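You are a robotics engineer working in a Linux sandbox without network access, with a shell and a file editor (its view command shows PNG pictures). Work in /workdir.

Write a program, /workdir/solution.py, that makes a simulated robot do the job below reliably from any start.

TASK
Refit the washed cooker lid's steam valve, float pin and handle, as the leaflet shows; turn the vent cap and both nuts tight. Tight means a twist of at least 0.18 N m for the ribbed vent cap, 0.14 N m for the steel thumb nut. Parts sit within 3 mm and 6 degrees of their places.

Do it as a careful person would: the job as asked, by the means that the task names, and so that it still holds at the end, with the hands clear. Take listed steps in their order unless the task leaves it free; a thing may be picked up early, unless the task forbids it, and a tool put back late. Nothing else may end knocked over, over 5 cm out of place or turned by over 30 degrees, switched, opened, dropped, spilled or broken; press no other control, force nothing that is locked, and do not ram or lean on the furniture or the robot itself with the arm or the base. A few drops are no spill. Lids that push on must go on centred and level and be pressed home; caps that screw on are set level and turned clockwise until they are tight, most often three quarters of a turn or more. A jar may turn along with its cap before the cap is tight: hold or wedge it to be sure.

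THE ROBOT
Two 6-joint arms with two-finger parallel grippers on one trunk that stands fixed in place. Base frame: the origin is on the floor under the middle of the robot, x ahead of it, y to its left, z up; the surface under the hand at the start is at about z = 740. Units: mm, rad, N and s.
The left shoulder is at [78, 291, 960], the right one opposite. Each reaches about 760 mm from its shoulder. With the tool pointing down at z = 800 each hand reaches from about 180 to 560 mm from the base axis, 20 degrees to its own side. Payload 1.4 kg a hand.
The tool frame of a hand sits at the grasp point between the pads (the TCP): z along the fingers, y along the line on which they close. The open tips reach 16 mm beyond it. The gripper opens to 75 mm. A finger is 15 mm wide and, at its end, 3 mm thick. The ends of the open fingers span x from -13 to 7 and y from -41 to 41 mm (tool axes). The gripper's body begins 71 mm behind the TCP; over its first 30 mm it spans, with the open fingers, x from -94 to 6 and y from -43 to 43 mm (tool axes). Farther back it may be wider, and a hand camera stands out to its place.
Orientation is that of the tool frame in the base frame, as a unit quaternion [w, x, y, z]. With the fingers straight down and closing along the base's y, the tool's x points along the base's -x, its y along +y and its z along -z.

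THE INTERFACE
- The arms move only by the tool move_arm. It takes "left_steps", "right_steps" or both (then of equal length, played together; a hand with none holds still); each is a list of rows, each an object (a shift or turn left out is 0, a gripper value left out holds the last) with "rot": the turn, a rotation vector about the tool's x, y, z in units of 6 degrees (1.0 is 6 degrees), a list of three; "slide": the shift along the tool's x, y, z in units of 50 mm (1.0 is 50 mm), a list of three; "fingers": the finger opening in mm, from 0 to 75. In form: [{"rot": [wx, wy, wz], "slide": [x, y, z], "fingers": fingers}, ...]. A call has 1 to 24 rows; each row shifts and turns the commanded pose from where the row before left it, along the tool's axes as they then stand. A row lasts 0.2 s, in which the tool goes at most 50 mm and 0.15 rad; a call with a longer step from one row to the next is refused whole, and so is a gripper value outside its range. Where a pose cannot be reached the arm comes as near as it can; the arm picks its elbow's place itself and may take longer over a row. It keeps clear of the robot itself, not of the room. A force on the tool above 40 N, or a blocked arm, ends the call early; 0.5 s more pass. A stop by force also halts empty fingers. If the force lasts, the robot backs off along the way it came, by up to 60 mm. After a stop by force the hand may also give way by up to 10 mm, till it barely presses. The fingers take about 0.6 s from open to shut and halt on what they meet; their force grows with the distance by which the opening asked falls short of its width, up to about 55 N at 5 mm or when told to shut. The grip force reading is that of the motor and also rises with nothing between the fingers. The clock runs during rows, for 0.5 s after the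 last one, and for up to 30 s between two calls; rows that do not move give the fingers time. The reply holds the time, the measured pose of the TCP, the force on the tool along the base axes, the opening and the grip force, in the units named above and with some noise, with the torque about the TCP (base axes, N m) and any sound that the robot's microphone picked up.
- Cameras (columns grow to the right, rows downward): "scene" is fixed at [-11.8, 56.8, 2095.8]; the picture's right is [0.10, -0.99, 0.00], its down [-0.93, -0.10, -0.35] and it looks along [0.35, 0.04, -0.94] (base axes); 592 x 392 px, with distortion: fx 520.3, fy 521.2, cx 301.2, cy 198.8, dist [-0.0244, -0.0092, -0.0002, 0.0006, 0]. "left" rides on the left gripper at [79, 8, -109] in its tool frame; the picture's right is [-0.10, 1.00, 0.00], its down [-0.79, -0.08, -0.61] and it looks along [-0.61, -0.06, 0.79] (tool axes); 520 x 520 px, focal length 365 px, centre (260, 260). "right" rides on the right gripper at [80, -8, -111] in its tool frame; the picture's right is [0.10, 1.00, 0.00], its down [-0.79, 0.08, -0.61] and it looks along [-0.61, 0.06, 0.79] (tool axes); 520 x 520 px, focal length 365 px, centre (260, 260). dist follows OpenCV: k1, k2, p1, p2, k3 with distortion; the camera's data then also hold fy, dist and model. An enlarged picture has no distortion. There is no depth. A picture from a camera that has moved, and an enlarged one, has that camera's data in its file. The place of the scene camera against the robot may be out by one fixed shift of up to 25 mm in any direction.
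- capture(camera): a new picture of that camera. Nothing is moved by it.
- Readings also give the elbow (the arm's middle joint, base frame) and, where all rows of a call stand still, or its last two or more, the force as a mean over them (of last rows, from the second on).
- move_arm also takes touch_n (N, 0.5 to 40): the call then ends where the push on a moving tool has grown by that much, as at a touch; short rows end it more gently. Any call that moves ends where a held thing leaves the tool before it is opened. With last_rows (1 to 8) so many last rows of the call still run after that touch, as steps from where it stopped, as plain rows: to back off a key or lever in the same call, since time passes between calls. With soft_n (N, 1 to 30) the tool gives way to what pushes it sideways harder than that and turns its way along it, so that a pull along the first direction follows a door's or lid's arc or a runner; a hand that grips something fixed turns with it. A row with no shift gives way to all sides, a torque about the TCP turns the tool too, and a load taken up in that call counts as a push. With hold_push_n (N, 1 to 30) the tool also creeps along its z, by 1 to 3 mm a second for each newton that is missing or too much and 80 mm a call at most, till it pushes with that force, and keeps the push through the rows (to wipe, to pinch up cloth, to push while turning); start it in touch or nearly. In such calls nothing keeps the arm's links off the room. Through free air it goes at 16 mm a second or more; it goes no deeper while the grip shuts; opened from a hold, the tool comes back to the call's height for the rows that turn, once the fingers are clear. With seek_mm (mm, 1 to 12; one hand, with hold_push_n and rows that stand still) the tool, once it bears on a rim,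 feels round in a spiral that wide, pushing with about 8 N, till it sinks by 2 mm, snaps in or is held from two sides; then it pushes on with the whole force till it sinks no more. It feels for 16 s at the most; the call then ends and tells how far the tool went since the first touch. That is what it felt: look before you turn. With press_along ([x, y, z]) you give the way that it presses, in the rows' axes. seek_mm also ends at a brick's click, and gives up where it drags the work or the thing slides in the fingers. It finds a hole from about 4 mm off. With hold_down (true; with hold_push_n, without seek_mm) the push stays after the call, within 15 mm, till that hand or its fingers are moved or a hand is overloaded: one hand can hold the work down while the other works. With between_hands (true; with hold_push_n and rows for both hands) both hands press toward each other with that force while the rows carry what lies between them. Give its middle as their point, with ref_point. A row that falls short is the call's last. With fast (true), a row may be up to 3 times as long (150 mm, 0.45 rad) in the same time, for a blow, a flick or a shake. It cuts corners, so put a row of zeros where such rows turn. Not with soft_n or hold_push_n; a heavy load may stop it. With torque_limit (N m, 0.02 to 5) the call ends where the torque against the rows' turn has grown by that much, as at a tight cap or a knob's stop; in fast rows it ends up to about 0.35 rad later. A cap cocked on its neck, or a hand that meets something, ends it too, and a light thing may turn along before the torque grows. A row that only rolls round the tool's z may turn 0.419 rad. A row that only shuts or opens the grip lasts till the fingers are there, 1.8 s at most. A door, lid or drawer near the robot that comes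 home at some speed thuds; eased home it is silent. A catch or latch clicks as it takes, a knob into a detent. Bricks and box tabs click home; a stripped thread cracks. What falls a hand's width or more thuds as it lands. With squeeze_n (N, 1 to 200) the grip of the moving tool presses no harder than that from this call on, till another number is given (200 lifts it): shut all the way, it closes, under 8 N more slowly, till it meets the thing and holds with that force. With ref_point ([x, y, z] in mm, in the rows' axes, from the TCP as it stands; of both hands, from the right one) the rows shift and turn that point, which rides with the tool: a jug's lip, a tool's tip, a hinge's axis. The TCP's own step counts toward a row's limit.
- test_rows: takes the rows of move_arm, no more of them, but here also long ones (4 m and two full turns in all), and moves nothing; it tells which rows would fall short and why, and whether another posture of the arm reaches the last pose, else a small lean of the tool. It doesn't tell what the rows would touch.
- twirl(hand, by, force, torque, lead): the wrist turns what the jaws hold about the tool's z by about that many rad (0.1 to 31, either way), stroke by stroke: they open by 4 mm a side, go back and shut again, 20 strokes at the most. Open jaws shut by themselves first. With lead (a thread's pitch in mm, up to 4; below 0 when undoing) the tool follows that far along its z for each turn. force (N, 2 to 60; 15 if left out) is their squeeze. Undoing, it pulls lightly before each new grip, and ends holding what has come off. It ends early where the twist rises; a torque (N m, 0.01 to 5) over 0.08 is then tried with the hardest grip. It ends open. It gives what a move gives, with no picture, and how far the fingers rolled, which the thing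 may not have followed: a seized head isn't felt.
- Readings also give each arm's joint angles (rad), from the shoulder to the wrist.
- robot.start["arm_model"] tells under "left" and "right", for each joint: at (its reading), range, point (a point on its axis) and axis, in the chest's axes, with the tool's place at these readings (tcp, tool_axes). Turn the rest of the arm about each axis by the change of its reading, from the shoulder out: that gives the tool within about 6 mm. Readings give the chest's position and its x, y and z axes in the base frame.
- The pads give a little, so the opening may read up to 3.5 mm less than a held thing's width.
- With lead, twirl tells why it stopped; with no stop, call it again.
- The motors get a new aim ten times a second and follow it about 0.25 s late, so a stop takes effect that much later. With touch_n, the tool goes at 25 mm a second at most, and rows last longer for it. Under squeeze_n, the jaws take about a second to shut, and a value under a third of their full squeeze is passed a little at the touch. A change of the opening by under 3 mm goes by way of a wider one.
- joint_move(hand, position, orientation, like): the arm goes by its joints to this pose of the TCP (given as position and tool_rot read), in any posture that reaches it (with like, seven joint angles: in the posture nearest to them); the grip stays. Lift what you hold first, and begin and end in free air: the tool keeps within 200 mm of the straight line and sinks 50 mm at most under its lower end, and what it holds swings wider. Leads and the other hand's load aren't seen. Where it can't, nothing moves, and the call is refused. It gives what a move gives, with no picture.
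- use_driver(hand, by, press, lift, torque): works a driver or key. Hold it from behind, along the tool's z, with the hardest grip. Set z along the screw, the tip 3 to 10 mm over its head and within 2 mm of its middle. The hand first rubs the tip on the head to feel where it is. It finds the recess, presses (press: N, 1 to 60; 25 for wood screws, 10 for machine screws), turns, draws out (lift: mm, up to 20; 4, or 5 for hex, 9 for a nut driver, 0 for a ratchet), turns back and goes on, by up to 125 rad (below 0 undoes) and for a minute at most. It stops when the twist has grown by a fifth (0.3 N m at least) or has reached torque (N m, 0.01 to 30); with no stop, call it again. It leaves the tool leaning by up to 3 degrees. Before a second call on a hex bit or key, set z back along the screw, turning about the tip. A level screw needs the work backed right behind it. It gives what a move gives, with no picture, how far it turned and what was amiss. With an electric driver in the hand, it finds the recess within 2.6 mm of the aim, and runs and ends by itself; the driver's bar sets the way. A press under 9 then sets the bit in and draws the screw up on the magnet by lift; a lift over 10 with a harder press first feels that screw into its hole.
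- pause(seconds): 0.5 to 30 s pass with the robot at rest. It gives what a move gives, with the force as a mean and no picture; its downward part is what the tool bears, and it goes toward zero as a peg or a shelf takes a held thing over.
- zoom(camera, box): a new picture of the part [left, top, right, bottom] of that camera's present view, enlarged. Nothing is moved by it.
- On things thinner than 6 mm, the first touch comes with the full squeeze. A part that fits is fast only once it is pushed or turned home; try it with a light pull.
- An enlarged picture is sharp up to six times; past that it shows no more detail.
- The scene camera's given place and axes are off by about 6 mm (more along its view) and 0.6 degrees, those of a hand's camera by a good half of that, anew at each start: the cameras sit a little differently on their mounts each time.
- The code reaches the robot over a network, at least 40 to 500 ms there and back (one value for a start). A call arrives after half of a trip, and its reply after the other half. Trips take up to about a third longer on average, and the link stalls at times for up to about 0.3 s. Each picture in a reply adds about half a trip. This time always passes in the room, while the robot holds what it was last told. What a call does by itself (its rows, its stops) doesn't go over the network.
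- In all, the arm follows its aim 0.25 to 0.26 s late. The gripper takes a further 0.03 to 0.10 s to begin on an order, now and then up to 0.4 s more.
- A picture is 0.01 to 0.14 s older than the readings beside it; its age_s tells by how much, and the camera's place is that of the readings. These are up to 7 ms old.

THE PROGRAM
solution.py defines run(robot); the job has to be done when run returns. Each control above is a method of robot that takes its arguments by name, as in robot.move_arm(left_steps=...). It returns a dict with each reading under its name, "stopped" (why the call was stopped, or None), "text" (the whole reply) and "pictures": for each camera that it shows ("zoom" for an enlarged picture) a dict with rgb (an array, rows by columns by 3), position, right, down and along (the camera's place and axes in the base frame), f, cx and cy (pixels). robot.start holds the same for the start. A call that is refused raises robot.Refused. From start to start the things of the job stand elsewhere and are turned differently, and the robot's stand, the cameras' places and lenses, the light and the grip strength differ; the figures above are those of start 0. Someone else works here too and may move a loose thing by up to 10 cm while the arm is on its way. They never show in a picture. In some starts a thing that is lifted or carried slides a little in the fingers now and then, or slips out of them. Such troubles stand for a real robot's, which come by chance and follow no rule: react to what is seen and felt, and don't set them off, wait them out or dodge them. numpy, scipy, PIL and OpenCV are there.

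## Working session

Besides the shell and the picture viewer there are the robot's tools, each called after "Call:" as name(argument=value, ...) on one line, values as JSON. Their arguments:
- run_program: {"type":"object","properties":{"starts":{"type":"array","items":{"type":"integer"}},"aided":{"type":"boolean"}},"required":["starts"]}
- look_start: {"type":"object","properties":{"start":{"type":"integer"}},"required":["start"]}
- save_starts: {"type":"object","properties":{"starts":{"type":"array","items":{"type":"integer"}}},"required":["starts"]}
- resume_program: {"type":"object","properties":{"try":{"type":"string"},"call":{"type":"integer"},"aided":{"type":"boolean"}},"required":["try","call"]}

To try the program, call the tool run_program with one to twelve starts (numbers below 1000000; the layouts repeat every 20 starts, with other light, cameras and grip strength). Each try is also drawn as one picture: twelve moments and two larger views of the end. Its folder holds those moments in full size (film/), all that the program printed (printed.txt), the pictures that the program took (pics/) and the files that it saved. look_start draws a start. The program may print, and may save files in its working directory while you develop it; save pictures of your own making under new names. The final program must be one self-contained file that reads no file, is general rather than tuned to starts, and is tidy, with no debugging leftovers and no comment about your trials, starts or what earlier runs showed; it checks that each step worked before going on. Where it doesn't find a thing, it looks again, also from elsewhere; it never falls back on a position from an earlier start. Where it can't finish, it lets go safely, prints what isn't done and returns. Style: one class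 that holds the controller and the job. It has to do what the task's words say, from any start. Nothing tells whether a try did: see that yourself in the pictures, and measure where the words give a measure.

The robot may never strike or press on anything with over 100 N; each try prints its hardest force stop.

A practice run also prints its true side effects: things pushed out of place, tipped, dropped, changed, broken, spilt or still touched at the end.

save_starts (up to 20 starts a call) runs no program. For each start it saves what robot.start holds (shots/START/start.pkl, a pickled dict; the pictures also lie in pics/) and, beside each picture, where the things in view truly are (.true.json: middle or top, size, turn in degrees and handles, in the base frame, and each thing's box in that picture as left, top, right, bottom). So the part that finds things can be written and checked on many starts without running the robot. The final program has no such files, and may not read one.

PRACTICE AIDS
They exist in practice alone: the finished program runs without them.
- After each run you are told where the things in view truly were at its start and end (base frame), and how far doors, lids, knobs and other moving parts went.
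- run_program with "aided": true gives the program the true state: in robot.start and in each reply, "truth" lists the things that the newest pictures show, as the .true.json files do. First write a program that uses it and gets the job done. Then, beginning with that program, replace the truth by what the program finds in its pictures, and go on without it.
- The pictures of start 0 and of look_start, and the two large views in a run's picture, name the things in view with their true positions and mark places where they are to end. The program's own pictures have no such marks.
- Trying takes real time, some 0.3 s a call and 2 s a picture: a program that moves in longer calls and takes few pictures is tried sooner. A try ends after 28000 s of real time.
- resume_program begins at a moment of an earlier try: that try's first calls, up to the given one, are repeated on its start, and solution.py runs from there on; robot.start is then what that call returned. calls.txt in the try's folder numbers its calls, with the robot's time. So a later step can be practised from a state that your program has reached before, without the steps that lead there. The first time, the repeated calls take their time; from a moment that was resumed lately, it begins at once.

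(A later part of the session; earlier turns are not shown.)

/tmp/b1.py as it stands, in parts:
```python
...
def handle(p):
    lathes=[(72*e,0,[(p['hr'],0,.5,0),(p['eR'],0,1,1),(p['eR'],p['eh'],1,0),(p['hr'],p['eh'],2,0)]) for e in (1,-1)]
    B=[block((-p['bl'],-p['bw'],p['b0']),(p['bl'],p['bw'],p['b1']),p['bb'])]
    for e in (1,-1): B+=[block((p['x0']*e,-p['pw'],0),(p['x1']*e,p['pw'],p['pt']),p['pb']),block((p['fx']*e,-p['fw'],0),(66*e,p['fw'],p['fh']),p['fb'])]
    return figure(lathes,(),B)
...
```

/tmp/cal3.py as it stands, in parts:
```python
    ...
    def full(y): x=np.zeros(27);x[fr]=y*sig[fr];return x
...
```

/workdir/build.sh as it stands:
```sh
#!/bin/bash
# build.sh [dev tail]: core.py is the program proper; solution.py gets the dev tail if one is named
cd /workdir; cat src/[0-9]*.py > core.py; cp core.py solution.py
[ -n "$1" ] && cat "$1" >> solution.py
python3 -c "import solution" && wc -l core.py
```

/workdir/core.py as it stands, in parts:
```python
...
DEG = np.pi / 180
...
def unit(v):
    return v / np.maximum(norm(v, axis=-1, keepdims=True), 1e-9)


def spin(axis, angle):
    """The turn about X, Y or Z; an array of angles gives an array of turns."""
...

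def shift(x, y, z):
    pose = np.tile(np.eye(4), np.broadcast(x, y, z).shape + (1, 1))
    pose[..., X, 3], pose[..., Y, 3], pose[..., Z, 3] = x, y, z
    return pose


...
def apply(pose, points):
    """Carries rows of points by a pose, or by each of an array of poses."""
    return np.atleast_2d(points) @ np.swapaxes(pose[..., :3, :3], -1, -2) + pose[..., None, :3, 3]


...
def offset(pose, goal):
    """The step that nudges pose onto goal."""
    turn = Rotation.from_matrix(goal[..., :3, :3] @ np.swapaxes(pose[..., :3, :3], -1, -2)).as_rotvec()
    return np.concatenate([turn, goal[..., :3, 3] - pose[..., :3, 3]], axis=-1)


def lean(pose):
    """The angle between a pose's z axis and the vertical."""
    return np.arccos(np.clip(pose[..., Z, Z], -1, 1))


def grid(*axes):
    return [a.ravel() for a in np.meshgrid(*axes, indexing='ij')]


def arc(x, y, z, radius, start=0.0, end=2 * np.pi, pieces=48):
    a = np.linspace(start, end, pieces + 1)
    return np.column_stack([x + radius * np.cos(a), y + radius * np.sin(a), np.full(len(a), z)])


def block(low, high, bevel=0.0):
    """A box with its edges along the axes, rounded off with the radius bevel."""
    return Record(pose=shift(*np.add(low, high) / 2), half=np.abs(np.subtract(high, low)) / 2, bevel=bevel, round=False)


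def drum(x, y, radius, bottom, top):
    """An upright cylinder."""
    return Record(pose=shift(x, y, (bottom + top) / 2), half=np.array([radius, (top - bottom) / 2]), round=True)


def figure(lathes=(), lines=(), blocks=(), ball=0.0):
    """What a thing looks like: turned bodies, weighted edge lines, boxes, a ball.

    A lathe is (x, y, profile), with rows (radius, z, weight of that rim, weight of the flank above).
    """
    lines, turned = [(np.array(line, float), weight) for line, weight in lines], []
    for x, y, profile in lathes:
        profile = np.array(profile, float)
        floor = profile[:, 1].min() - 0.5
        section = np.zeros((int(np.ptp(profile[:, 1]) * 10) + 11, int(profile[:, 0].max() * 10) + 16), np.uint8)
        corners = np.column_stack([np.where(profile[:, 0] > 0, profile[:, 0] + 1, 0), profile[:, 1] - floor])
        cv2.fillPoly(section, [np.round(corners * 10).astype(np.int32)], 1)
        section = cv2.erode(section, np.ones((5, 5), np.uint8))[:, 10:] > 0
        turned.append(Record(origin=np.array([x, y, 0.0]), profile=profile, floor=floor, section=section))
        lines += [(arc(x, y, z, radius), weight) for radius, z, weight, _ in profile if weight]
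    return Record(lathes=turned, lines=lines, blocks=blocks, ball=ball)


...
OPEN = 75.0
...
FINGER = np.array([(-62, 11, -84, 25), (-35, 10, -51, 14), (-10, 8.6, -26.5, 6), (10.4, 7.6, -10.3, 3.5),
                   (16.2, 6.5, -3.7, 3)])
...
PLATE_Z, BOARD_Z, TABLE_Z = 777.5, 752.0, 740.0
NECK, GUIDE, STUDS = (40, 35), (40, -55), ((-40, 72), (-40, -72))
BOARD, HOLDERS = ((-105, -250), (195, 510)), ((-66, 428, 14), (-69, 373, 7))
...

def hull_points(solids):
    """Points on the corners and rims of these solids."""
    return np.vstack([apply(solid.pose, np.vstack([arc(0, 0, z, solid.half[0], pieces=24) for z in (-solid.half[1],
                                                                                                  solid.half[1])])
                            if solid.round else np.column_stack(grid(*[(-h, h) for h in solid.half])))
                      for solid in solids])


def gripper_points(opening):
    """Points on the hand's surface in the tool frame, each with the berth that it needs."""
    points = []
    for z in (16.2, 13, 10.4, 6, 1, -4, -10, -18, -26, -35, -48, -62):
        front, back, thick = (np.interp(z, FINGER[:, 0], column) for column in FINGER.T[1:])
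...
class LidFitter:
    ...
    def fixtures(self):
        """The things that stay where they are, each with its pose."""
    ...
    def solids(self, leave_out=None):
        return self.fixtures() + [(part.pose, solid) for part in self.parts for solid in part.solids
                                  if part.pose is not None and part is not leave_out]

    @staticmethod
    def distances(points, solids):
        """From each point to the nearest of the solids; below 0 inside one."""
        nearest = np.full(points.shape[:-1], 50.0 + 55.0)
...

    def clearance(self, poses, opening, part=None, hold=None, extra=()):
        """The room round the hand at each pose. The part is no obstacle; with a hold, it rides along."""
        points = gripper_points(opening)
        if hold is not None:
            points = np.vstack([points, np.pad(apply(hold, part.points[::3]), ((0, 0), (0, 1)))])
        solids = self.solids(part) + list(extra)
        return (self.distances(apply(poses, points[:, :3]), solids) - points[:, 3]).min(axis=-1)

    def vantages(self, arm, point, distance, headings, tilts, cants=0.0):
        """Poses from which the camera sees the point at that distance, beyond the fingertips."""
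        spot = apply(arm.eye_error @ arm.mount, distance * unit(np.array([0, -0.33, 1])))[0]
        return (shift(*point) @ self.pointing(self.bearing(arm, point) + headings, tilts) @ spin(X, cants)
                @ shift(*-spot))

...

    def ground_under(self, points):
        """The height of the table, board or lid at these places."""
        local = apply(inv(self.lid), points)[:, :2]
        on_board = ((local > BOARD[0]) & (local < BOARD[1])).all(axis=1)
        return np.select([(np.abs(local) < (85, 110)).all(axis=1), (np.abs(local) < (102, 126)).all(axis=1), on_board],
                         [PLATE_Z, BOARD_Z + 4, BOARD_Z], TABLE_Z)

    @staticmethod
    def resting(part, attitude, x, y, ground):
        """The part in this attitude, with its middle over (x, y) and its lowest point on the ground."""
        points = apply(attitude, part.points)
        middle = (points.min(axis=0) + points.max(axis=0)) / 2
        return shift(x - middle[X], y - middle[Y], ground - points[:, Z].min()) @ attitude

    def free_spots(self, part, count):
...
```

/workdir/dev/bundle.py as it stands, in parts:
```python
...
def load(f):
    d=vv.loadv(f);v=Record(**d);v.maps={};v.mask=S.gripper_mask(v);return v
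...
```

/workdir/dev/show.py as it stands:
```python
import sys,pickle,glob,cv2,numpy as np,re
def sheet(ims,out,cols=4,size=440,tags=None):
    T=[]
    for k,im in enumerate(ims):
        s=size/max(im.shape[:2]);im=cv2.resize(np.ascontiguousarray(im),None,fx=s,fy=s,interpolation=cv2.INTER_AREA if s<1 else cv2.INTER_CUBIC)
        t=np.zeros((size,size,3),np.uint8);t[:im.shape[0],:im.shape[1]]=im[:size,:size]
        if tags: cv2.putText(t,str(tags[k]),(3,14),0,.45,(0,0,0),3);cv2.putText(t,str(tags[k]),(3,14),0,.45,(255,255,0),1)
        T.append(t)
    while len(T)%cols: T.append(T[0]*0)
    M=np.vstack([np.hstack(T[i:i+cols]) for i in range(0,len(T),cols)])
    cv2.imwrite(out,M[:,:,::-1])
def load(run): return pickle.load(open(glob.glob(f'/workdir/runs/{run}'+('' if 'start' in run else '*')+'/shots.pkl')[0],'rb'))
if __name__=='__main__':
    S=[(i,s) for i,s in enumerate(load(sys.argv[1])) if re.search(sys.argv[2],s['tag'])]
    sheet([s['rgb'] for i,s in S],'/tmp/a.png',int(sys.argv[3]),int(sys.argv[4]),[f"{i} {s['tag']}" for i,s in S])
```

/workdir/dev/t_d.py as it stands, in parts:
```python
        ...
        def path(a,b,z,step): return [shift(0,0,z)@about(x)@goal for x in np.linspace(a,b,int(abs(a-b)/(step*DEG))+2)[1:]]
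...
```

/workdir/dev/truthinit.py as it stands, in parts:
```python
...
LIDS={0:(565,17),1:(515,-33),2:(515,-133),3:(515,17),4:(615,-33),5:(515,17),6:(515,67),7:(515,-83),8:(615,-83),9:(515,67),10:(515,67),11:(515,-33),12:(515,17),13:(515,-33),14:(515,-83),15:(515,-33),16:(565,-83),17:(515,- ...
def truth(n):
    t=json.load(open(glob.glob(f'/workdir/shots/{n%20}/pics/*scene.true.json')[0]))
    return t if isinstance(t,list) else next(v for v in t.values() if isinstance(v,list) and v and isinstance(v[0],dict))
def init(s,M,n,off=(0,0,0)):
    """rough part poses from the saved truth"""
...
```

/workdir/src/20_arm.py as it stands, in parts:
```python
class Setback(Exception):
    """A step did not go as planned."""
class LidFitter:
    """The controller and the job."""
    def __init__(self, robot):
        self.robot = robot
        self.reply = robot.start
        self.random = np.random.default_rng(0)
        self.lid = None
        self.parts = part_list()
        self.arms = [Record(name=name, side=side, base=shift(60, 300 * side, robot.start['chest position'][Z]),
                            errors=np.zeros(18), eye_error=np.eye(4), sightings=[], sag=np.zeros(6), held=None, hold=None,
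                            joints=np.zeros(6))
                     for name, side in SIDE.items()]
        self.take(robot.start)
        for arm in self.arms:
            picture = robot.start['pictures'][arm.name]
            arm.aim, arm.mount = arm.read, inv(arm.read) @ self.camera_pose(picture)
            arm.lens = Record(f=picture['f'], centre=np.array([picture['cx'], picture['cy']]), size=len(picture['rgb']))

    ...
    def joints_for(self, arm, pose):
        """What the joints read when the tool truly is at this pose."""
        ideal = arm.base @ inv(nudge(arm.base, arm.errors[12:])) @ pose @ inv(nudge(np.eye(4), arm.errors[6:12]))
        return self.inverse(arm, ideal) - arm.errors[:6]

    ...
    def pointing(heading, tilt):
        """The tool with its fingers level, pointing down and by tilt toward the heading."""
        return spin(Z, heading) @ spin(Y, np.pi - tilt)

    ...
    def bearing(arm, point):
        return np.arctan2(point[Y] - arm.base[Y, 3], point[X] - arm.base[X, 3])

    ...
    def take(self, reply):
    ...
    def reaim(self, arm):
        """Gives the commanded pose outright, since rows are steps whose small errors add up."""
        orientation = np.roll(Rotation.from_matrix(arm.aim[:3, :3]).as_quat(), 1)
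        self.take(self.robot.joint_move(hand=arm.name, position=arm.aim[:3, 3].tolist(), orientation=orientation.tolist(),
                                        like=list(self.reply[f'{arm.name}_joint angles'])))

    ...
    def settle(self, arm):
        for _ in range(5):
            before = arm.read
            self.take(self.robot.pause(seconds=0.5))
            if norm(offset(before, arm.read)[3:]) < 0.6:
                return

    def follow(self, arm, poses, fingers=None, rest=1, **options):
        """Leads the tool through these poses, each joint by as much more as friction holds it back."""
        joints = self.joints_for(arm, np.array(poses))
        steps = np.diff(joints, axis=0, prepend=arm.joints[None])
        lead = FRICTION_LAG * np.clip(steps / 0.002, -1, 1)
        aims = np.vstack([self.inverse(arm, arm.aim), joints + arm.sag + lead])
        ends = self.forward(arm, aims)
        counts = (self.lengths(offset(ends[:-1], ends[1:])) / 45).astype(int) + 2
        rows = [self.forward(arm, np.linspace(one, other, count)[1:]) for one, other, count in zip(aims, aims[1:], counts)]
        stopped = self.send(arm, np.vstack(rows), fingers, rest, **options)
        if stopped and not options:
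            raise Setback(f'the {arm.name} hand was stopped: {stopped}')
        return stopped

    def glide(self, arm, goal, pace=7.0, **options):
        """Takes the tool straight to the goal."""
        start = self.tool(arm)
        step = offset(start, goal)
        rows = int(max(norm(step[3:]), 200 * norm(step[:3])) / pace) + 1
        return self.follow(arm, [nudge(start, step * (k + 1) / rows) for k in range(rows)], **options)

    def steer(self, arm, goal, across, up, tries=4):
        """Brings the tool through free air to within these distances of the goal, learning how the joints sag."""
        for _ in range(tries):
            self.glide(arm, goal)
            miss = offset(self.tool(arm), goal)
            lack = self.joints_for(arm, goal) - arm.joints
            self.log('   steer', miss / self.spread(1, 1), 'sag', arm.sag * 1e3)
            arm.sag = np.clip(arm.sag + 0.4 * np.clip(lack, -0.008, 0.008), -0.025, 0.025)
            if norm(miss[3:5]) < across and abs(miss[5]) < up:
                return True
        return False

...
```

```bash
cd /workdir
python3 dev/vv.py '009_start1:survey+009_start4:survey' 6 300 raw; cat dev/t_b.py | head -30
```

```text
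import sys,os,re,traceback; sys.path.insert(0,'/workdir/dev')
import devmix,truthinit
def run(robot):
    s=devmix.make(LidFitter,globals())(robot);s.resume();s.step='screw'
    arm=next(a for a in s.arms if a.held);part=arm.held;goal=s.extra['goal'];arm.aim=arm.read;h=arm.name
    seat=goal@arm.hold;c=seat[:3,3]
    def about(a): return shift(*c)@spin(Z,a)@shift(*-c)
    def rep(tag,pic=False):
        t=''
        if pic:
            v=s.look(arm,c+(0,0,18),90);f=s.locate(v,part.shape,[shift(0,0,4)@seat],s.spread(2,2.5),4,s.screens())
            t=str([(x['centre'],x['yaw'],x['tilt']) for x in s.truth if 'cap' in x['name'] or 'ring' in x['name']])+f' fit {f.score:.2f} {offset(seat,f.pose)/s.spread(1,1)}'
        T=s.tool(arm);P=T@hold
        s.log(tag,'pos',P[:3,3]-c,'yaw %.1f'%(offset(seat,P)[2]/DEG),'aim dz %.1f'%(arm.aim[2,3]-arm.read[2,3]),'F',np.array(s.reply[h+'_contact_force']),'M',np.array(s.reply[h+'_moment']),'w',arm.opening,t)
    hold=arm.hold
    try:
        A=np.arange(-120,121,5)*DEG;P=shift(0,0,4)@about(A)@goal
        ok=(s.leeway(arm,P)>0)&(s.clearance(P,62,part)>0);s.log(A[ok]/DEG)
        hi,lo=A[ok].max(),A[ok].min()
        rep('start',True)
        for k in range(7):
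            s.slide(arm,np.r_[0,0,0,0,0,-2.],rest=2);rep('down',k in(3,6))
        a=0
        for k in range(9):
            while a>lo+1e-3:
                b=max(lo,a-25*DEG);rel=[s.reading_for(arm,about(x)@shift(0,0,4)@goal) for x in np.linspace(a,b,6)]
                d=offset(rel[0],arm.aim)
                st=s.send(arm,[nudge(r,d) for r in rel[1:]]);a=b;rep('turn')
                if st: return
```

View /tmp/a.png

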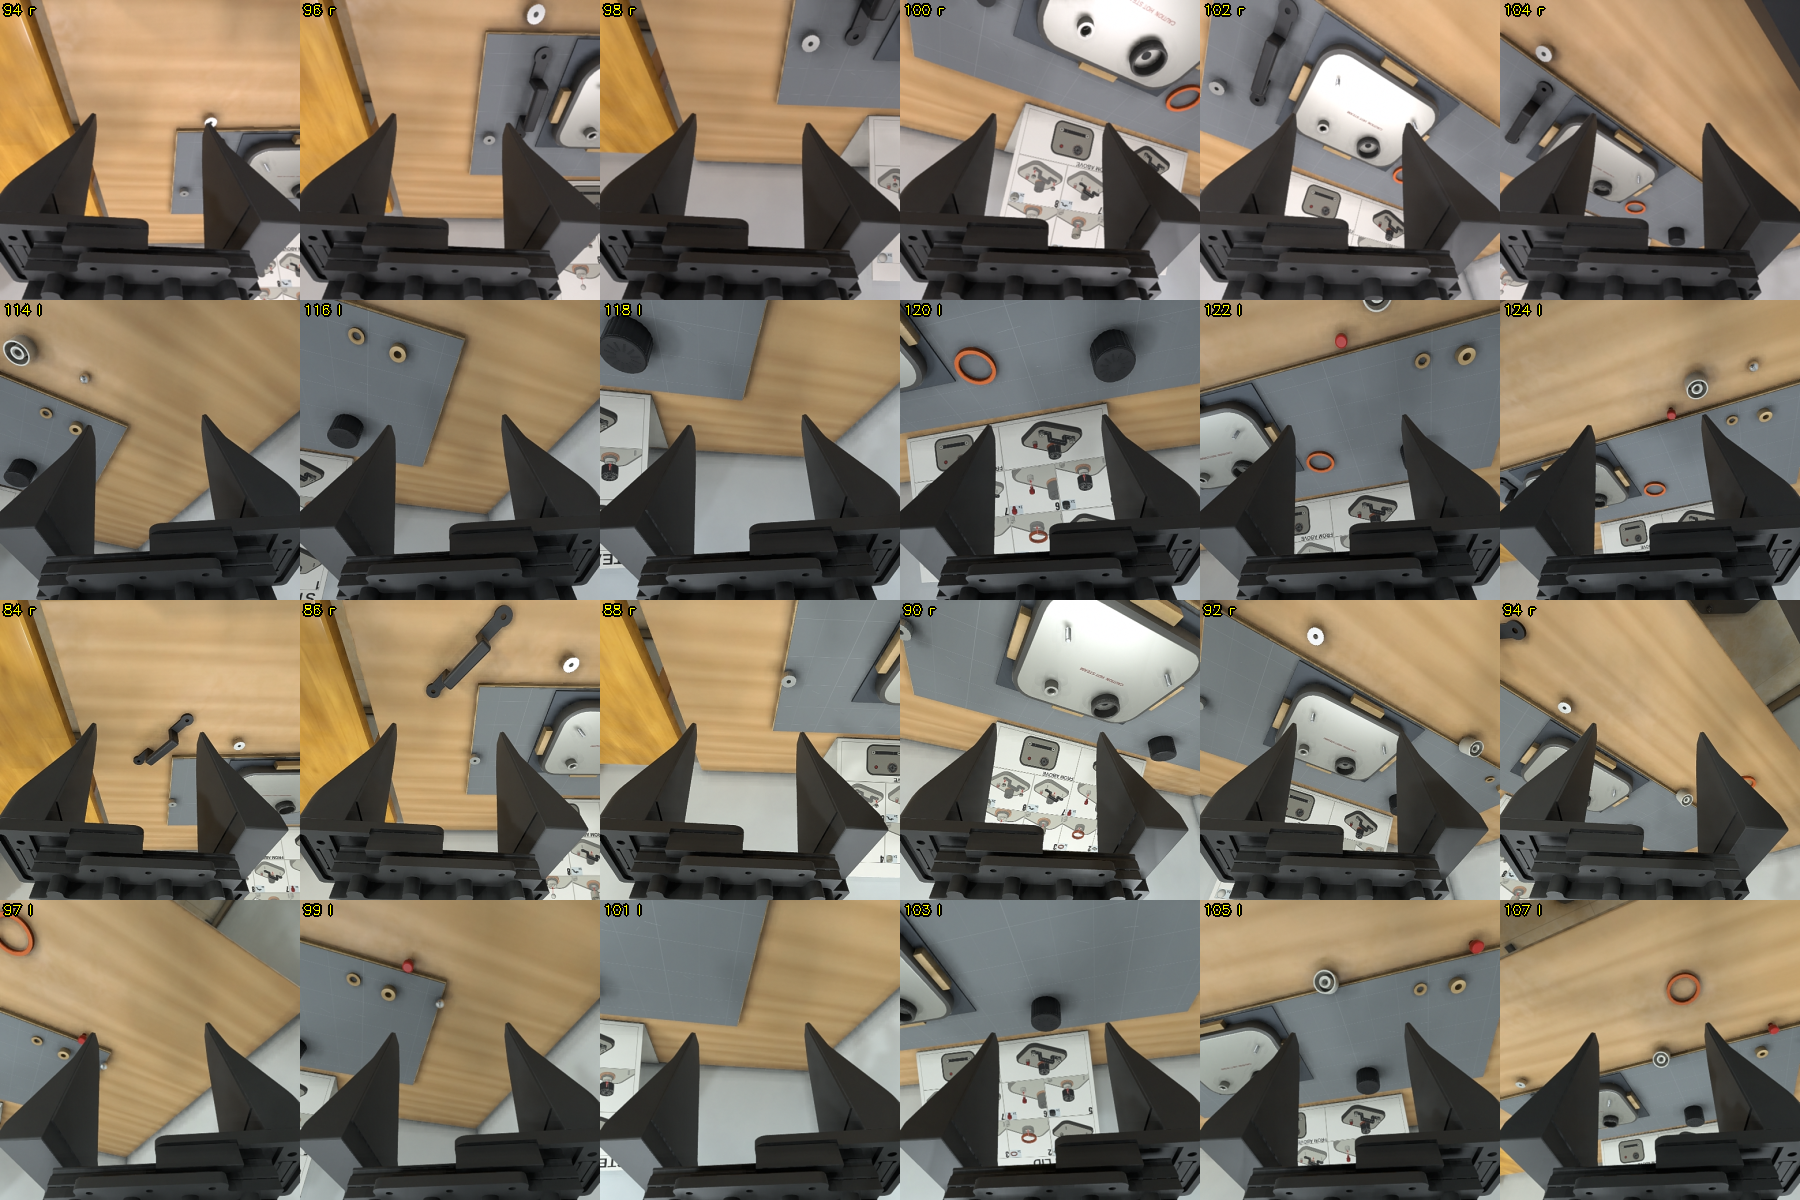

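```bash
cd /workdir; python3 - <<'E'
import sys;sys.path.insert(0,'dev')
import truthinit as T,numpy as np
for n in range(20):
    L=T.LIDS[n];o=[]
    for t in T.truth(n):
        k=t['name'].split()[-1]
        if k in('lid','board','leaflet'):continue
        c=np.array(t['centre']);r=c[:2]-L
        near=min(np.hypot(*(r-h)) for h in((-66,428),(-69,373)))
        if t['tilt']>1 and k!='ball' or near<35 or c[0]>690 or c[0]<290: o.append(f"{k} {c.astype(int).tolist()} rel{r.astype(int).tolist()} y{t['yaw']:.0f} t{t['tilt']}"+(f' holder{near:.0f}' if near<35 else ''))
    print(n,L,len(T.truth(n)),' | '.join(o))
E
```

```text
0 (565, 17) 10 pin [405, 407, 748] rel[-160, 390] y89 t90
1 (515, -33) 10 
2 (515, -133) 10 ring [280, -19, 744] rel[-235, 114] y29 t0
3 (515, 17) 8 handle [378, -133, 769] rel[-137, -150] y171 t6 | nut [400, -193, 750] rel[-115, -210] y-118 t90
4 (615, -33) 9 body [496, 196, 760] rel[-119, 229] y99 t31 | cap [733, 215, 771] rel[118, 248] y-116 t0
5 (515, 17) 10 cap [461, 537, 769] rel[-54, 520] y-159 t25
6 (515, 67) 10 ring [261, 394, 744] rel[-254, 327] y170 t0
7 (515, -83) 10 handle [375, -257, 768] rel[-140, -174] y-14 t6
8 (615, -83) 8 pin [755, 159, 763] rel[140, 242] y128 t0 | nut [712, -345, 747] rel[97, -262] y51 t0
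9 (515, 67) 10 ring [429, 581, 753] rel[-86, 514] y-32 t20 | cap [391, 227, 766] rel[-124, 160] y-37 t18
10 (515, 67) 10 
11 (515, -33) 10 ball [458, 426, 760] rel[-57, 459] y69 t0 holder32 | handle [356, -219, 750] rel[-159, -186] y-104 t94
12 (515, 17) 10 ring [427, 528, 753] rel[-88, 511] y128 t20 | handle [555, -213, 769] rel[40, -230] y-74 t6
13 (515, -33) 10 body [393, 402, 759] rel[-122, 435] y-75 t26
14 (515, -83) 8 nut [567, -343, 750] rel[52, -260] y26 t90
15 (515, -33) 10 pin [396, 356, 748] rel[-119, 389] y86 t90
16 (565, -83) 10 nut [438, -4, 750] rel[-127, 79] y-84 t90
17 (515, -83) 10 ball [433, 329, 760] rel[-82, 412] y-34 t0 holder23
18 (515, 67) 10 ring [284, 160, 744] rel[-231, 93] y176 t0 | handle [372, -213, 767] rel[-143, -280] y-119 t8
19 (515, -83) 10 nut [499, -367, 747] rel[-16, -284] y-70 t180
```

```bash
cd /workdir; cat > src/17_parts.py <<'E'
def handle_figure():
    eye = [(3.95, 0, 0.5, 0), (11.92, 0, 1, 1), (11.92, 6.35, 1, 0), (3.95, 6.35, 2, 0)]
    blocks = [block((-39.8, -8.75, 28.1), (39.8, 8.75, 39.8), 3.9)]
    for end in (1, -1):
        blocks += [block((30.1 * end, -8.95, 0), (39.9 * end, 8.95, 36), 2.4),
                   block((31 * end, -8.95, 0), (66 * end, 8.95, 5.9), 1.2)]
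    return figure([(x, 0, eye) for x in (72, -72)], blocks=blocks)


def gripper_points(opening):
    """Points on the hand's surface in the tool frame, each with the berth that it needs."""
    points = []
    for z in (16.2, 13, 10.4, 6, 1, -4, -10, -18, -26, -35, -48, -62):
        front, back, thick = (np.interp(z, FINGER[:, 0], column) for column in FINGER.T[1:])
        points += [(x, side * (opening / 2 + y), z, (16.2 - z) / 13) for x in np.linspace(front, back, 3)
                   for y in (0, thick) for side in (1, -1)]
    points += [(x, y, z, 8) for x in (-94, -60, -26, 6) for y in (-45, -15, 15, 45) for z in (-71, -101)]
    points += [(84, 0, -116, 27), (55, 0, -135, 18), (-44, 0, -166, 55), (-44, 0, -230, 55)]
    return np.array(points)


def grasps(places, tilts, width, merit=0.0):
    """Ways to hold a part at these frames, closing along their y: the tool's poses, widths and merits."""
    pads = np.array([(-2, 0, 0), (-1, 0, 4), (0, 0, 8), (1, 0, 11), (3, 0, 12.5), (-1, 0, 12.5), (4, 0, 14)])
    place, pad, tilt = grid(range(len(places)), range(len(pads)), np.multiply(tilts, DEG))
    poses = np.array(places)[place] @ spin(Y, np.pi - tilt) @ shift(*-pads[pad].T)
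    merits = merit - (pads[pad, Z] / 14) ** 2 - np.minimum(np.abs(tilt - 18 * DEG), 0.7)
    return poses, np.full(len(poses), width), merits


def make_part(name, colour, shape, solids, ways, seat, mouth, **extras):
    """A part of the lid.

    Its likenesses are the turns that leave it alike, its attitudes the ways it may lie, its leans the
    slants from which it rights itself. Heights over its seat: at top it is clear of the lid, at mouth it
    enters, at rest it sinks no further unless it is turned. twist is the torque that makes it tight.
    """
    poses, widths, merits = (np.concatenate(column) for column in zip(*ways))
    part = Record(name=name, colour=colour, shape=shape, solids=solids, points=hull_points(solids), grasps=poses,
                  widths=widths, merits=merits, seat=seat, top=mouth, mouth=mouth, rest=0.0, twist=0.0, round=True,
                  likenesses=turns(Z, -180, 180, 15), attitudes=np.eye(4)[None], leans=np.eye(4)[None],
                  pose=None, leaning=False, placed=False, done=False)
    vars(part).update(extras)
    part.middle = (part.points.min(axis=0) + part.points.max(axis=0)) / 2
    part.span = 1.15 * norm(np.ptp(part.points, axis=0)) + 14
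    return part


def turned_part(name, colour, profile, solids, grip, seat, mouth, **extras):
    """A round part. It is held by its flanks at the height grip, or by its ends where it lies on its side."""
    radius, height = np.max(profile, axis=0)[:2]
    ways = [grasps([shift(0, 0, grip)], np.r_[-170:-60:10, -60:60:5, 60:181:10], 2 * radius),
            grasps(shift(0, 0, height / 2) @ turns(X, -90, 180, 180), [0], height, -0.5)]
    attitudes = np.vstack([turns(Y, 0, 360, 180), turns(Z, 0, 360, 30) @ spin(Y, np.pi / 2)])
    return make_part(name, colour, figure([(0, 0, profile)]), solids, ways, shift(*seat), mouth,
                     **{'attitudes': attitudes, 'leans': turns(Y, -18, 19, 18), **extras})


def handle_part():
    """The handle. It is held by its bar, either way, or by a post."""
    shape = handle_figure()
    solids = shape.blocks + [drum(x, 0, 12, 0, 6.2) for x in (-72, 72)]
    ways = [grasps([shift(x, 0, 34.5)], range(-45, 60, 5), 18, -abs(x) / 50) for x in (-18, 0, 18)]
    ways += [grasps(shift(0, 0, 34) @ turns(X, -90, 180, 180), range(-30, 50, 15), 12),
             grasps([shift(x, 0, 16) @ spin(Z, np.pi / 2) for x in (-35, 35)], np.r_[-75:-50:5, 55:80:5], 10, -0.5)]
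    attitudes = np.vstack([turns(Z, 0, 180, 6), turns(Z, 0, 360, 6) @ spin(X, 94 * DEG)])
    return make_part('handle', 'black', shape, solids, ways, shift(-40, 0, 0) @ spin(Z, np.pi / 2), 18, round=False,
                     likenesses=turns(Z, 0, 360, 180), attitudes=attitudes, leans=turns(X, -18, 19, 18))


def part_list():
    """The parts in the leaflet's order."""
    upright = np.eye(4)[None]
    ring = turned_part('sealing ring', 'orange',
                       [(21.8, 1, 0, 0), (22.8, 0, 0, 0), (27.5, 0, 1, 1), (27.5, 8, 1, 0), (22.8, 8, 0.7, 0),
                        (21.8, 7, 0.7, 0), (21.8, 1, 0.5, 0)],
                       [drum(0, 0, 27.5, 0, 8)], 5.5, (*NECK, 0), 16, attitudes=upright, leans=upright)
    body = turned_part('valve body', 'steel',
                       [(0, 0, 0, 0), (15.8, 0, 0.5, 0.5), (16.9, 1.2, 0.5, 1), (16.9, 28, 1, 0), (14.8, 28, 1, 0),
                        (14.8, 3, 0, 0), (8.55, 3, 0, 0.5), (8.55, 25.5, 1, 0), (6.3, 25.5, 0.5, 0), (4.4, 23.8, 0.7, 0),
                        (4.4, 3, 0, 0), (0, 3, 0, 0)],
                       [drum(0, 0, 17, 0, 28)], 23, (*NECK, 0), 16)
    ball = make_part('valve ball', 'steel', figure(ball=8.0), [drum(0, 0, 8, -8, 8)], [grasps(upright, [18], 16)],
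                     shift(*NECK, 30), 4,
                     likenesses=(turns(Z, -180, 180, 15)[:, None] @ turns(Y, -35, 35, 5)).reshape(-1, 4, 4))
    cap = turned_part('vent cap', 'black',
                      [(0, 0, 0, 0), (25.8, 0, 1, 1), (25.8, 35, 0, 0), (25.2, 37.6, 0.7, 1), (23.7, 39, 1, 0), (0, 39, 0, 0)],
                      [drum(0, 0, 26, 0, 39)], 26, (*NECK, 8), 8, top=30, rest=3.3, twist=0.18)
    pin = turned_part('float pin', 'red',
                      [(0, 0, 0, 0), (3.3, 0, 0.5, 1), (4.4, 1.2, 0.5, 1), (4.4, 12.25, 0, 0), (7.9, 12.25, 1, 1),
                       (7.9, 21.7, 0.7, 1), (6.2, 23.2, 0.7, 0), (0, 23.2, 0, 0)],
                      [drum(0, 0, 4.5, 0, 12), drum(0, 0, 8, 12, 23)], 18, (*GUIDE, 0.8), 12.2, leans=upright)
    nuts = [turned_part(f'{which} nut', 'steel',
                        [(3.25, 0, 0.5, 0), (6.98, 0, 1, 1), (6.98, 5.1, 0, 0), (10.78, 5.1, 1, 1), (10.78, 15, 1, 0),
                         (3.25, 15, 2, 0)],
                        [drum(0, 0, 7, 0, 5.1), drum(0, 0, 10.8, 5.1, 15)], 10.5, (*place, 6.3), 11.7, rest=7.0, twist=0.14)
            for which, place in zip(('left', 'right'), STUDS)]
    return [ring, body, ball, cap, pin, handle_part(), *nuts]


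E
python3 - <<'E'
def sub(f,a,b,n=1):
    t=open(f).read();assert a in t,(f,a);open(f,'w').write(t.replace(a,b) if n==0 else t.replace(a,b,n))
H='src/10_head.py'
sub(H,"def shift(x, y, z):",'''def turns(axis, first, end, step):
    """The turns about an axis from first up to end, in steps; all in degrees."""
    return spin(axis, np.arange(first, end, step) * DEG)


def shift(x, y, z):''')
sub(H,"def figure(lathes",'''def hull_points(solids):
    """Points on the rims and corners of these solids."""
    points = []
    for solid in solids:
        if solid.round:
            points += [apply(solid.pose, arc(0, 0, end * solid.half[1], solid.half[0], pieces=24)) for end in (1, -1)]
        else:
            points.append(apply(solid.pose, np.column_stack(grid(*[(-half, half) for half in solid.half]))))
    return np.vstack(points)


def figure(lathes''')
A='src/20_arm.py'
sub(A,"""        for _ in range(5):
            before = arm.read
            self.take(self.robot.pause(seconds=0.5))
            if norm(offset(before, arm.read)[3:]) < 0.6:
                return
""","""        self.reaim(arm)
        for _ in range(5):
            before = arm.read
            self.take(self.robot.pause(seconds=0.5))
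            if norm(offset(before, arm.read)[3:]) < 0.6:
                return
""")
sub(A,"""        for _ in range(tries):
            self.glide(arm, goal)""","""        self.reaim(arm)
        for _ in range(tries):
            self.glide(arm, goal)""")
sub(A,"""        if stopped and not options:
            raise Setback(f'the {arm.name} hand was stopped: {stopped}')
        return stopped
""","""        if stopped and 'torque grew' not in stopped:
            raise Setback(f'the {arm.name} hand was stopped: {stopped}')
        return stopped
""")
sub(A,"        self.lid = None\n","        self.lid = self.lost_at = None\n")
R='src/40_room.py'
sub(R,"""        return self.fixtures() + [(part.pose, solid) for part in self.parts for solid in part.solids
                                  if part.pose is not None and part is not leave_out]
""","""        return self.fixtures() + [(part.pose, solid) for part in self.parts for solid in part.solids
                                  if part.pose is not None and part is not leave_out]

    def missing(self):
        return [part for part in self.parts if part.pose is None and all(arm.held is not part for arm in self.arms)]
""")
sub(R,"""    def clearance(self, poses, opening, part=None, hold=None, extra=()):
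        \"\"\"The room round the hand at each pose. The part is no obstacle; with a hold, it rides along.\"\"\"""",
"""    def clearance(self, poses, opening, part=None, hold=None):
        \"\"\"The room round the hand at each pose. The part is no obstacle; with a hold, it rides along.\"\"\"""")
sub(R,"""        solids = self.solids(part) + list(extra)
""","""        solids = self.solids(part)
        if self.missing():
            solids.append((np.eye(4), block((-500, -2000, 0), (2000, 2000, BOARD_Z + 45))))
""")
sub(R,"    def vantages(self",'''    def ground_under(self, points):
        """The height of the table, board or lid at these places."""
        local = apply(inv(self.lid), points)[:, :2]
        on_board = ((local > BOARD[0]) & (local < BOARD[1])).all(axis=1)
        return np.select([(np.abs(local) < (85, 110)).all(axis=1), (np.abs(local) < (102, 126)).all(axis=1), on_board],
                         [PLATE_Z, BOARD_Z + 4, BOARD_Z], TABLE_Z)

    @staticmethod
    def resting(part, attitudes, x, y, ground):
        """The part in these attitudes, with its middle over (x, y) and its lowest point on the ground."""
        middle, lowest = apply(attitudes, part.middle)[..., 0, :], apply(attitudes, part.points)[..., Z].min(axis=-1)
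        return shift(x - middle[..., X], y - middle[..., Y], ground - lowest) @ attitudes

    def vantages(self''')
sub(R,"""        spot = apply(arm.eye_error @ arm.mount, distance * unit(np.array([0, -0.33, 1])))[0]
        return (shift(*point) @ self.pointing(self.bearing(arm, point) + headings, tilts) @ spin(X, cants)
                @ shift(*-spot))""","""        spot = apply(arm.eye_error @ arm.mount, np.multiply.outer(distance, unit(np.array([0, -0.33, 1])))).squeeze()
        return (shift(*point) @ self.pointing(self.bearing(arm, point) + headings, tilts) @ spin(X, cants)
                @ shift(*-spot.T))""")
E
cat > src/50_plan.py <<'E'
    # Planning: which hand takes a part how, and whether it must be set down on the way.

    def ratings(self, arm, part, tools, openings, least=0.7):
        """How well the hand can be at these poses, and come to them, with its fingers so far open."""
        leeway, room = np.full((2, *tools.shape[:-2]), -1.0)
        down = tools[..., Z, Z] < -0.25
        leeway[down] = np.minimum(self.leeway(arm, tools[down]), self.leeway(arm, shift(0, 0, 35) @ tools[down]) + 0.05)
        for opening in np.unique(openings):
            able = (leeway > 0) & (openings == opening)
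            room[able] = np.inf
            for back in (0, 25):
                if able.any():
                    room[able] = np.minimum(room[able], self.clearance(tools[able] @ shift(0, 0, -back), opening, part))
                    able &= room > least
        rating = 1.2 * np.sqrt(np.clip(leeway / 0.25, 0, 1)) + np.minimum(room, 3) / 3 - 2.2
        return np.where(room > least, rating - 0.15 * np.abs(self.joints_for(arm, tools)[..., 5]), -np.inf)

    def station(self, part, poses, gap, costs=0.0):
        """Poses of the part that serve alike, with each hand's best one and its rating for each grasp."""
        tools, openings = poses @ part.grasps[:, None], np.minimum(OPEN, part.widths + 2 * gap)[:, None]
        ratings = np.array([self.ratings(arm, part, tools, openings) for arm in self.arms]) - costs
        return Record(poses=poses, costs=costs, best=ratings.argmax(axis=2), rating=ratings.max(axis=2))

    def departure(self, part, pose):
        """The station where the part is taken up; a tight fit of the open fingers counts less."""
        wide, narrow = (self.station(part, pose @ part.likenesses, gap, cost) for gap, cost in ((7, 0), (4, 0.6)))
        roomy = wide.rating > narrow.rating
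        return Record(poses=wide.poses, best=np.where(roomy, wide.best, narrow.best), gap=np.where(roomy, 7, 4),
                      rating=np.maximum(wide.rating, narrow.rating))

    def landings(self, part, attitude, spot):
        """The poses from which the part comes to rest in this attitude when let go, and the cost of their slant."""
        attitudes = (attitude @ part.likenesses[:, None] @ part.leans).reshape(-1, 4, 4)
        return self.resting(part, attitudes, *spot), 2 * np.tile(lean(part.leans), len(part.likenesses))

    def link(self, part, start, end):
        """The best move of the part from one station to another."""
        values = start.rating + end.rating + part.merits
        hand, grasp = best = np.unravel_index(values.argmax(), values.shape)
        return Record(value=values[best], arm=self.arms[hand], width=part.widths[grasp], gap=start.gap[best], end=end,
                      grasp=part.likenesses[start.best[best]] @ part.grasps[grasp], final=False)

    def free_spots(self, part, count):
        """Flat, free places near the robot where the part can be set down."""
        x, y = grid(np.arange(320, 620, 20), np.arange(-360, 440, 20))
        size = np.hypot(*part.points[:, :2].T).max()
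        spots = np.column_stack([x, y, np.zeros(len(x))])
        spots[:, Z] = self.ground_under(spots)
        around = spots[:, None] + arc(0, 0, 0, size + 12, pieces=12)
        flat = (self.ground_under(around.reshape(-1, 3)).reshape(len(spots), -1) == spots[:, 2:]).all(axis=1)
        things = [(pose, solid) for pose, solid in self.solids(part) if solid.half.max() < 200]
        room = self.distances(spots + (0, 0, 8), things) - size
        costs = np.hypot(x - 365, 0.3 * y) + 4 * np.maximum(45 - room, 0) + 1e4 * (~flat | (room < 12))
        chosen = []
        for _ in range(count):
            chosen.append(spots[costs.argmin()])
            costs = costs + 1e3 * (norm(spots - chosen[-1], axis=1) < 130)
        return chosen

    def plan(self, part):
        """The first move on the best way of the part to its seat."""
        start = self.departure(part, part.pose)
        seat = self.station(part, shift(0, 0, 1) @ self.lid @ part.seat @ part.likenesses, 4)
        direct = self.link(part, start, seat)
        direct.final = True
        if direct.value > -2.3:
            return direct
        attitudes = turns(Z, 0, 1 if part.round else 180, 30)
        if part.round and lean(part.pose) > 45 * DEG:
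            attitudes = np.vstack([attitudes, turns(Z, 0, 360, 30) @ spin(Y, np.pi / 2)])
        stops = [(attitude, spot) for spot in self.free_spots(part, 3 if len(attitudes) < 7 else 2) for attitude in attitudes]
        arrivals = [self.station(part, poses, 4, costs) for poses, costs in (self.landings(part, *stop) for stop in stops)]
        departures = [self.departure(part, self.resting(part, attitude, *spot)) for attitude, spot in stops]
        onward = np.array([self.link(part, departure, seat).value for departure in departures])
        between = np.array([[self.link(part, departure, arrival).value for arrival in arrivals] for departure in departures])
        for _ in range(3):
            onward = np.maximum(onward, (between + onward).max(axis=1) - 1)
        moves = [self.link(part, start, arrival) for arrival in arrivals]
        values = [move.value + rest - 1 for move, rest in zip(moves, onward)]
        if max(values) > direct.value:
            return moves[int(np.argmax(values))]
        if not np.isfinite(direct.value):
            raise Setback(f'no hand can take the {part.name} where it lies')
        return direct

E
cat > dev/pl.py <<'E'
import sys,pickle,time;sys.path.insert(0,'/workdir/dev');sys.path.insert(0,'/workdir')
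from core import *
import core,truthinit
np.set_printoptions(precision=2,suppress=True,linewidth=200)
def ht(T): return f"h{np.arctan2(-T[0,1],T[1,1])/DEG:.0f} t{np.arctan2(np.cross(T[:3,1],[0,0,1])@T[:3,2],-T[2,2])/DEG:.0f}"+(f" c{np.arcsin(T[2,1])/DEG:.0f}" if abs(T[2,1])>.1 else '')
for n in map(int,sys.argv[1:]):
    s=LidFitter(Record(start=pickle.load(open(f'/workdir/shots/{n}/start.pkl','rb'))));s.lid=shift(*truthinit.LIDS[n],PLATE_Z);truthinit.init(s,vars(core),n)
    out=[];t0=time.time()
    for p in s.parts:
        o=[]
        for k in range(5):
            try: m=s.plan(p)
            except Setback as e: o.append('FAIL');break
            T=m.end.poses@m.grasp if False else m.end.poses@(inv(p.likenesses[0])@p.likenesses[0])
            G=m.grasp;L=[l for l in p.likenesses if np.abs(p.grasps-inv(l)@G).max(axis=(1,2)).min()<1e-6][0];g=inv(L)@G
            r=s.ratings(m.arm,p,m.end.poses@g,np.array(min(75,m.width+8)))-m.end.costs;E=m.end.poses[r.argmax()]
            if m.value<-1.8 or not m.final or o: o.append(f"{m.arm.name[0]} {m.value:.1f} w{m.width:.0f}+{m.gap} {ht(p.pose@m.grasp)}>{ht(E@g)}"+('' if m.final else f" @{E[0,3]:.0f},{E[1,3]:.0f},{lean(E)/DEG:.0f}"))
            if m.final: break
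            p.pose=m.end.poses[len(p.leans)//2]
        p.pose=s.lid@p.seat
        if o: out.append(p.name.split()[-1]+': '+' / '.join(o))
    print(n,f'{time.time()-t0:.0f}s',' | '.join(out),flush=True)
E
cat dev/truthinit.py | tail -7; ./build.sh; (python3 dev/pl.py 0 1 2 3 4 5 6 7 8 9 > /tmp/p1 2>&1 & python3 dev/pl.py 10 11 12 13 14 15 16 17 18 19 > /tmp/p2 2>&1; wait); cat /tmp/p1 /tmp/p2
```

```text
    T=truth(n);nuts=sorted([t for t in T if 'nut' in t['name']],key=lambda t:-t['centre'][1]);spin,shift,DEG=M['spin'],M['shift'],M['DEG']
    for p in s.parts:
        t=nuts.pop(0) if 'nut' in p.name else next(t for t in T if KEY[p.name] in t['name'].split())
        tl=t['tilt']*DEG
        A=spin(2,t['yaw']*DEG)@(spin(0,tl) if p.name=='handle' and tl>1 else spin(1,tl if tl>1 and 'ball' not in p.name else 0))
        c=(p.points.min(0)+p.points.max(0))/2
        p.pose=shift(*(np.array(t['centre'])+off))@A@shift(*-c)
1049 core.py
Still running in the background as job /tmp/bash_jobs.1000/738afa506405 (pid 2816).
```

```bash
cd /workdir; ls; ls src dev runs | head -100; ps aux | grep -v grep | grep python | head; cat /tmp/p1 /tmp/p2 2>/dev/null | head -80; ls /tmp/bash_jobs.1000/738afa506405 2>/dev/null; wc -l src/*.py
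```

```text
build.sh
core.py
dev
kin0.py
mont.py
pics
runs
shots
solution.py
src
start0
dev:
__pycache__
base.py
bundle.py
calib_shape.py
devmix.py
lidpar.py
mos.py
partpar.py
pl.py
show.py
t_a.py
t_b.py
t_c.py
t_cal.py
t_cal2.py
t_d.py
t_e.py
t_f.py
t_g.py
t_h.py
truthinit.py
vis.py
vv.py

runs:
002_start0
004_start0
005_start7
006_start1
006_start15
006_start6
006_start9
007_start9
008_start1
008_start5
009_start1
009_start4
009_start8
009_start9
010_start1
010_start9
011_start1
011_start17
011_start7
012_start1
012_start17
012_start7
013_start7
014_start7
015_start0
015_start1
015_start5
016_start0
017_start1
017_start21
017_start26
017_start6
018_start11
018_start26
019_start21
020_start1
021_start1
022_start1
023_start21
024_start1
025_start21
026_start0
026_start1
026_start2
026_start3
027_start0
027_start1
027_start3
028_start0
028_start1
028_start2
028_start3
029_start1
030_start21

src:
10_head.py
15_things.py
17_parts.py
20_arm.py
30_see.py
40_room.py
50_plan.py
60_hand.py
90_tail.py
0 46s ball: FAIL
1 54s ball: FAIL
2 55s ball: FAIL | pin: l -2.1 w16+7 h42 t55>h-30 t55
3 275s ball: FAIL | nut: FAIL
4 48s ring: r -2.1 w55+7 h59 t45>h30 t45 | ball: FAIL | pin: l -0.3 w16+7 h-0 t20>h-45 t20 @360,0,0 / r -0.8 w16+7 h45 t40>h15 t40
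5 52s ball: FAIL
6 66s ball: FAIL
10 61s ball: FAIL
11 104s ball: FAIL | handle: r -1.8 w12+7 h76 t15>h0 t15 c72 @320,-306,18 / r -0.2 w18+7 h-0 t15>h90 t15
12 71s ball: FAIL
13 57s ball: FAIL
14 274s ball: FAIL | nut: FAIL
pid
stderr
stdout
waiter
  118 src/10_head.py
   42 src/15_things.py
  100 src/17_parts.py
  204 src/20_arm.py
  221 src/30_see.py
  159 src/40_room.py
   85 src/50_plan.py
  117 src/60_hand.py
    3 src/90_tail.py
 1049 total
```

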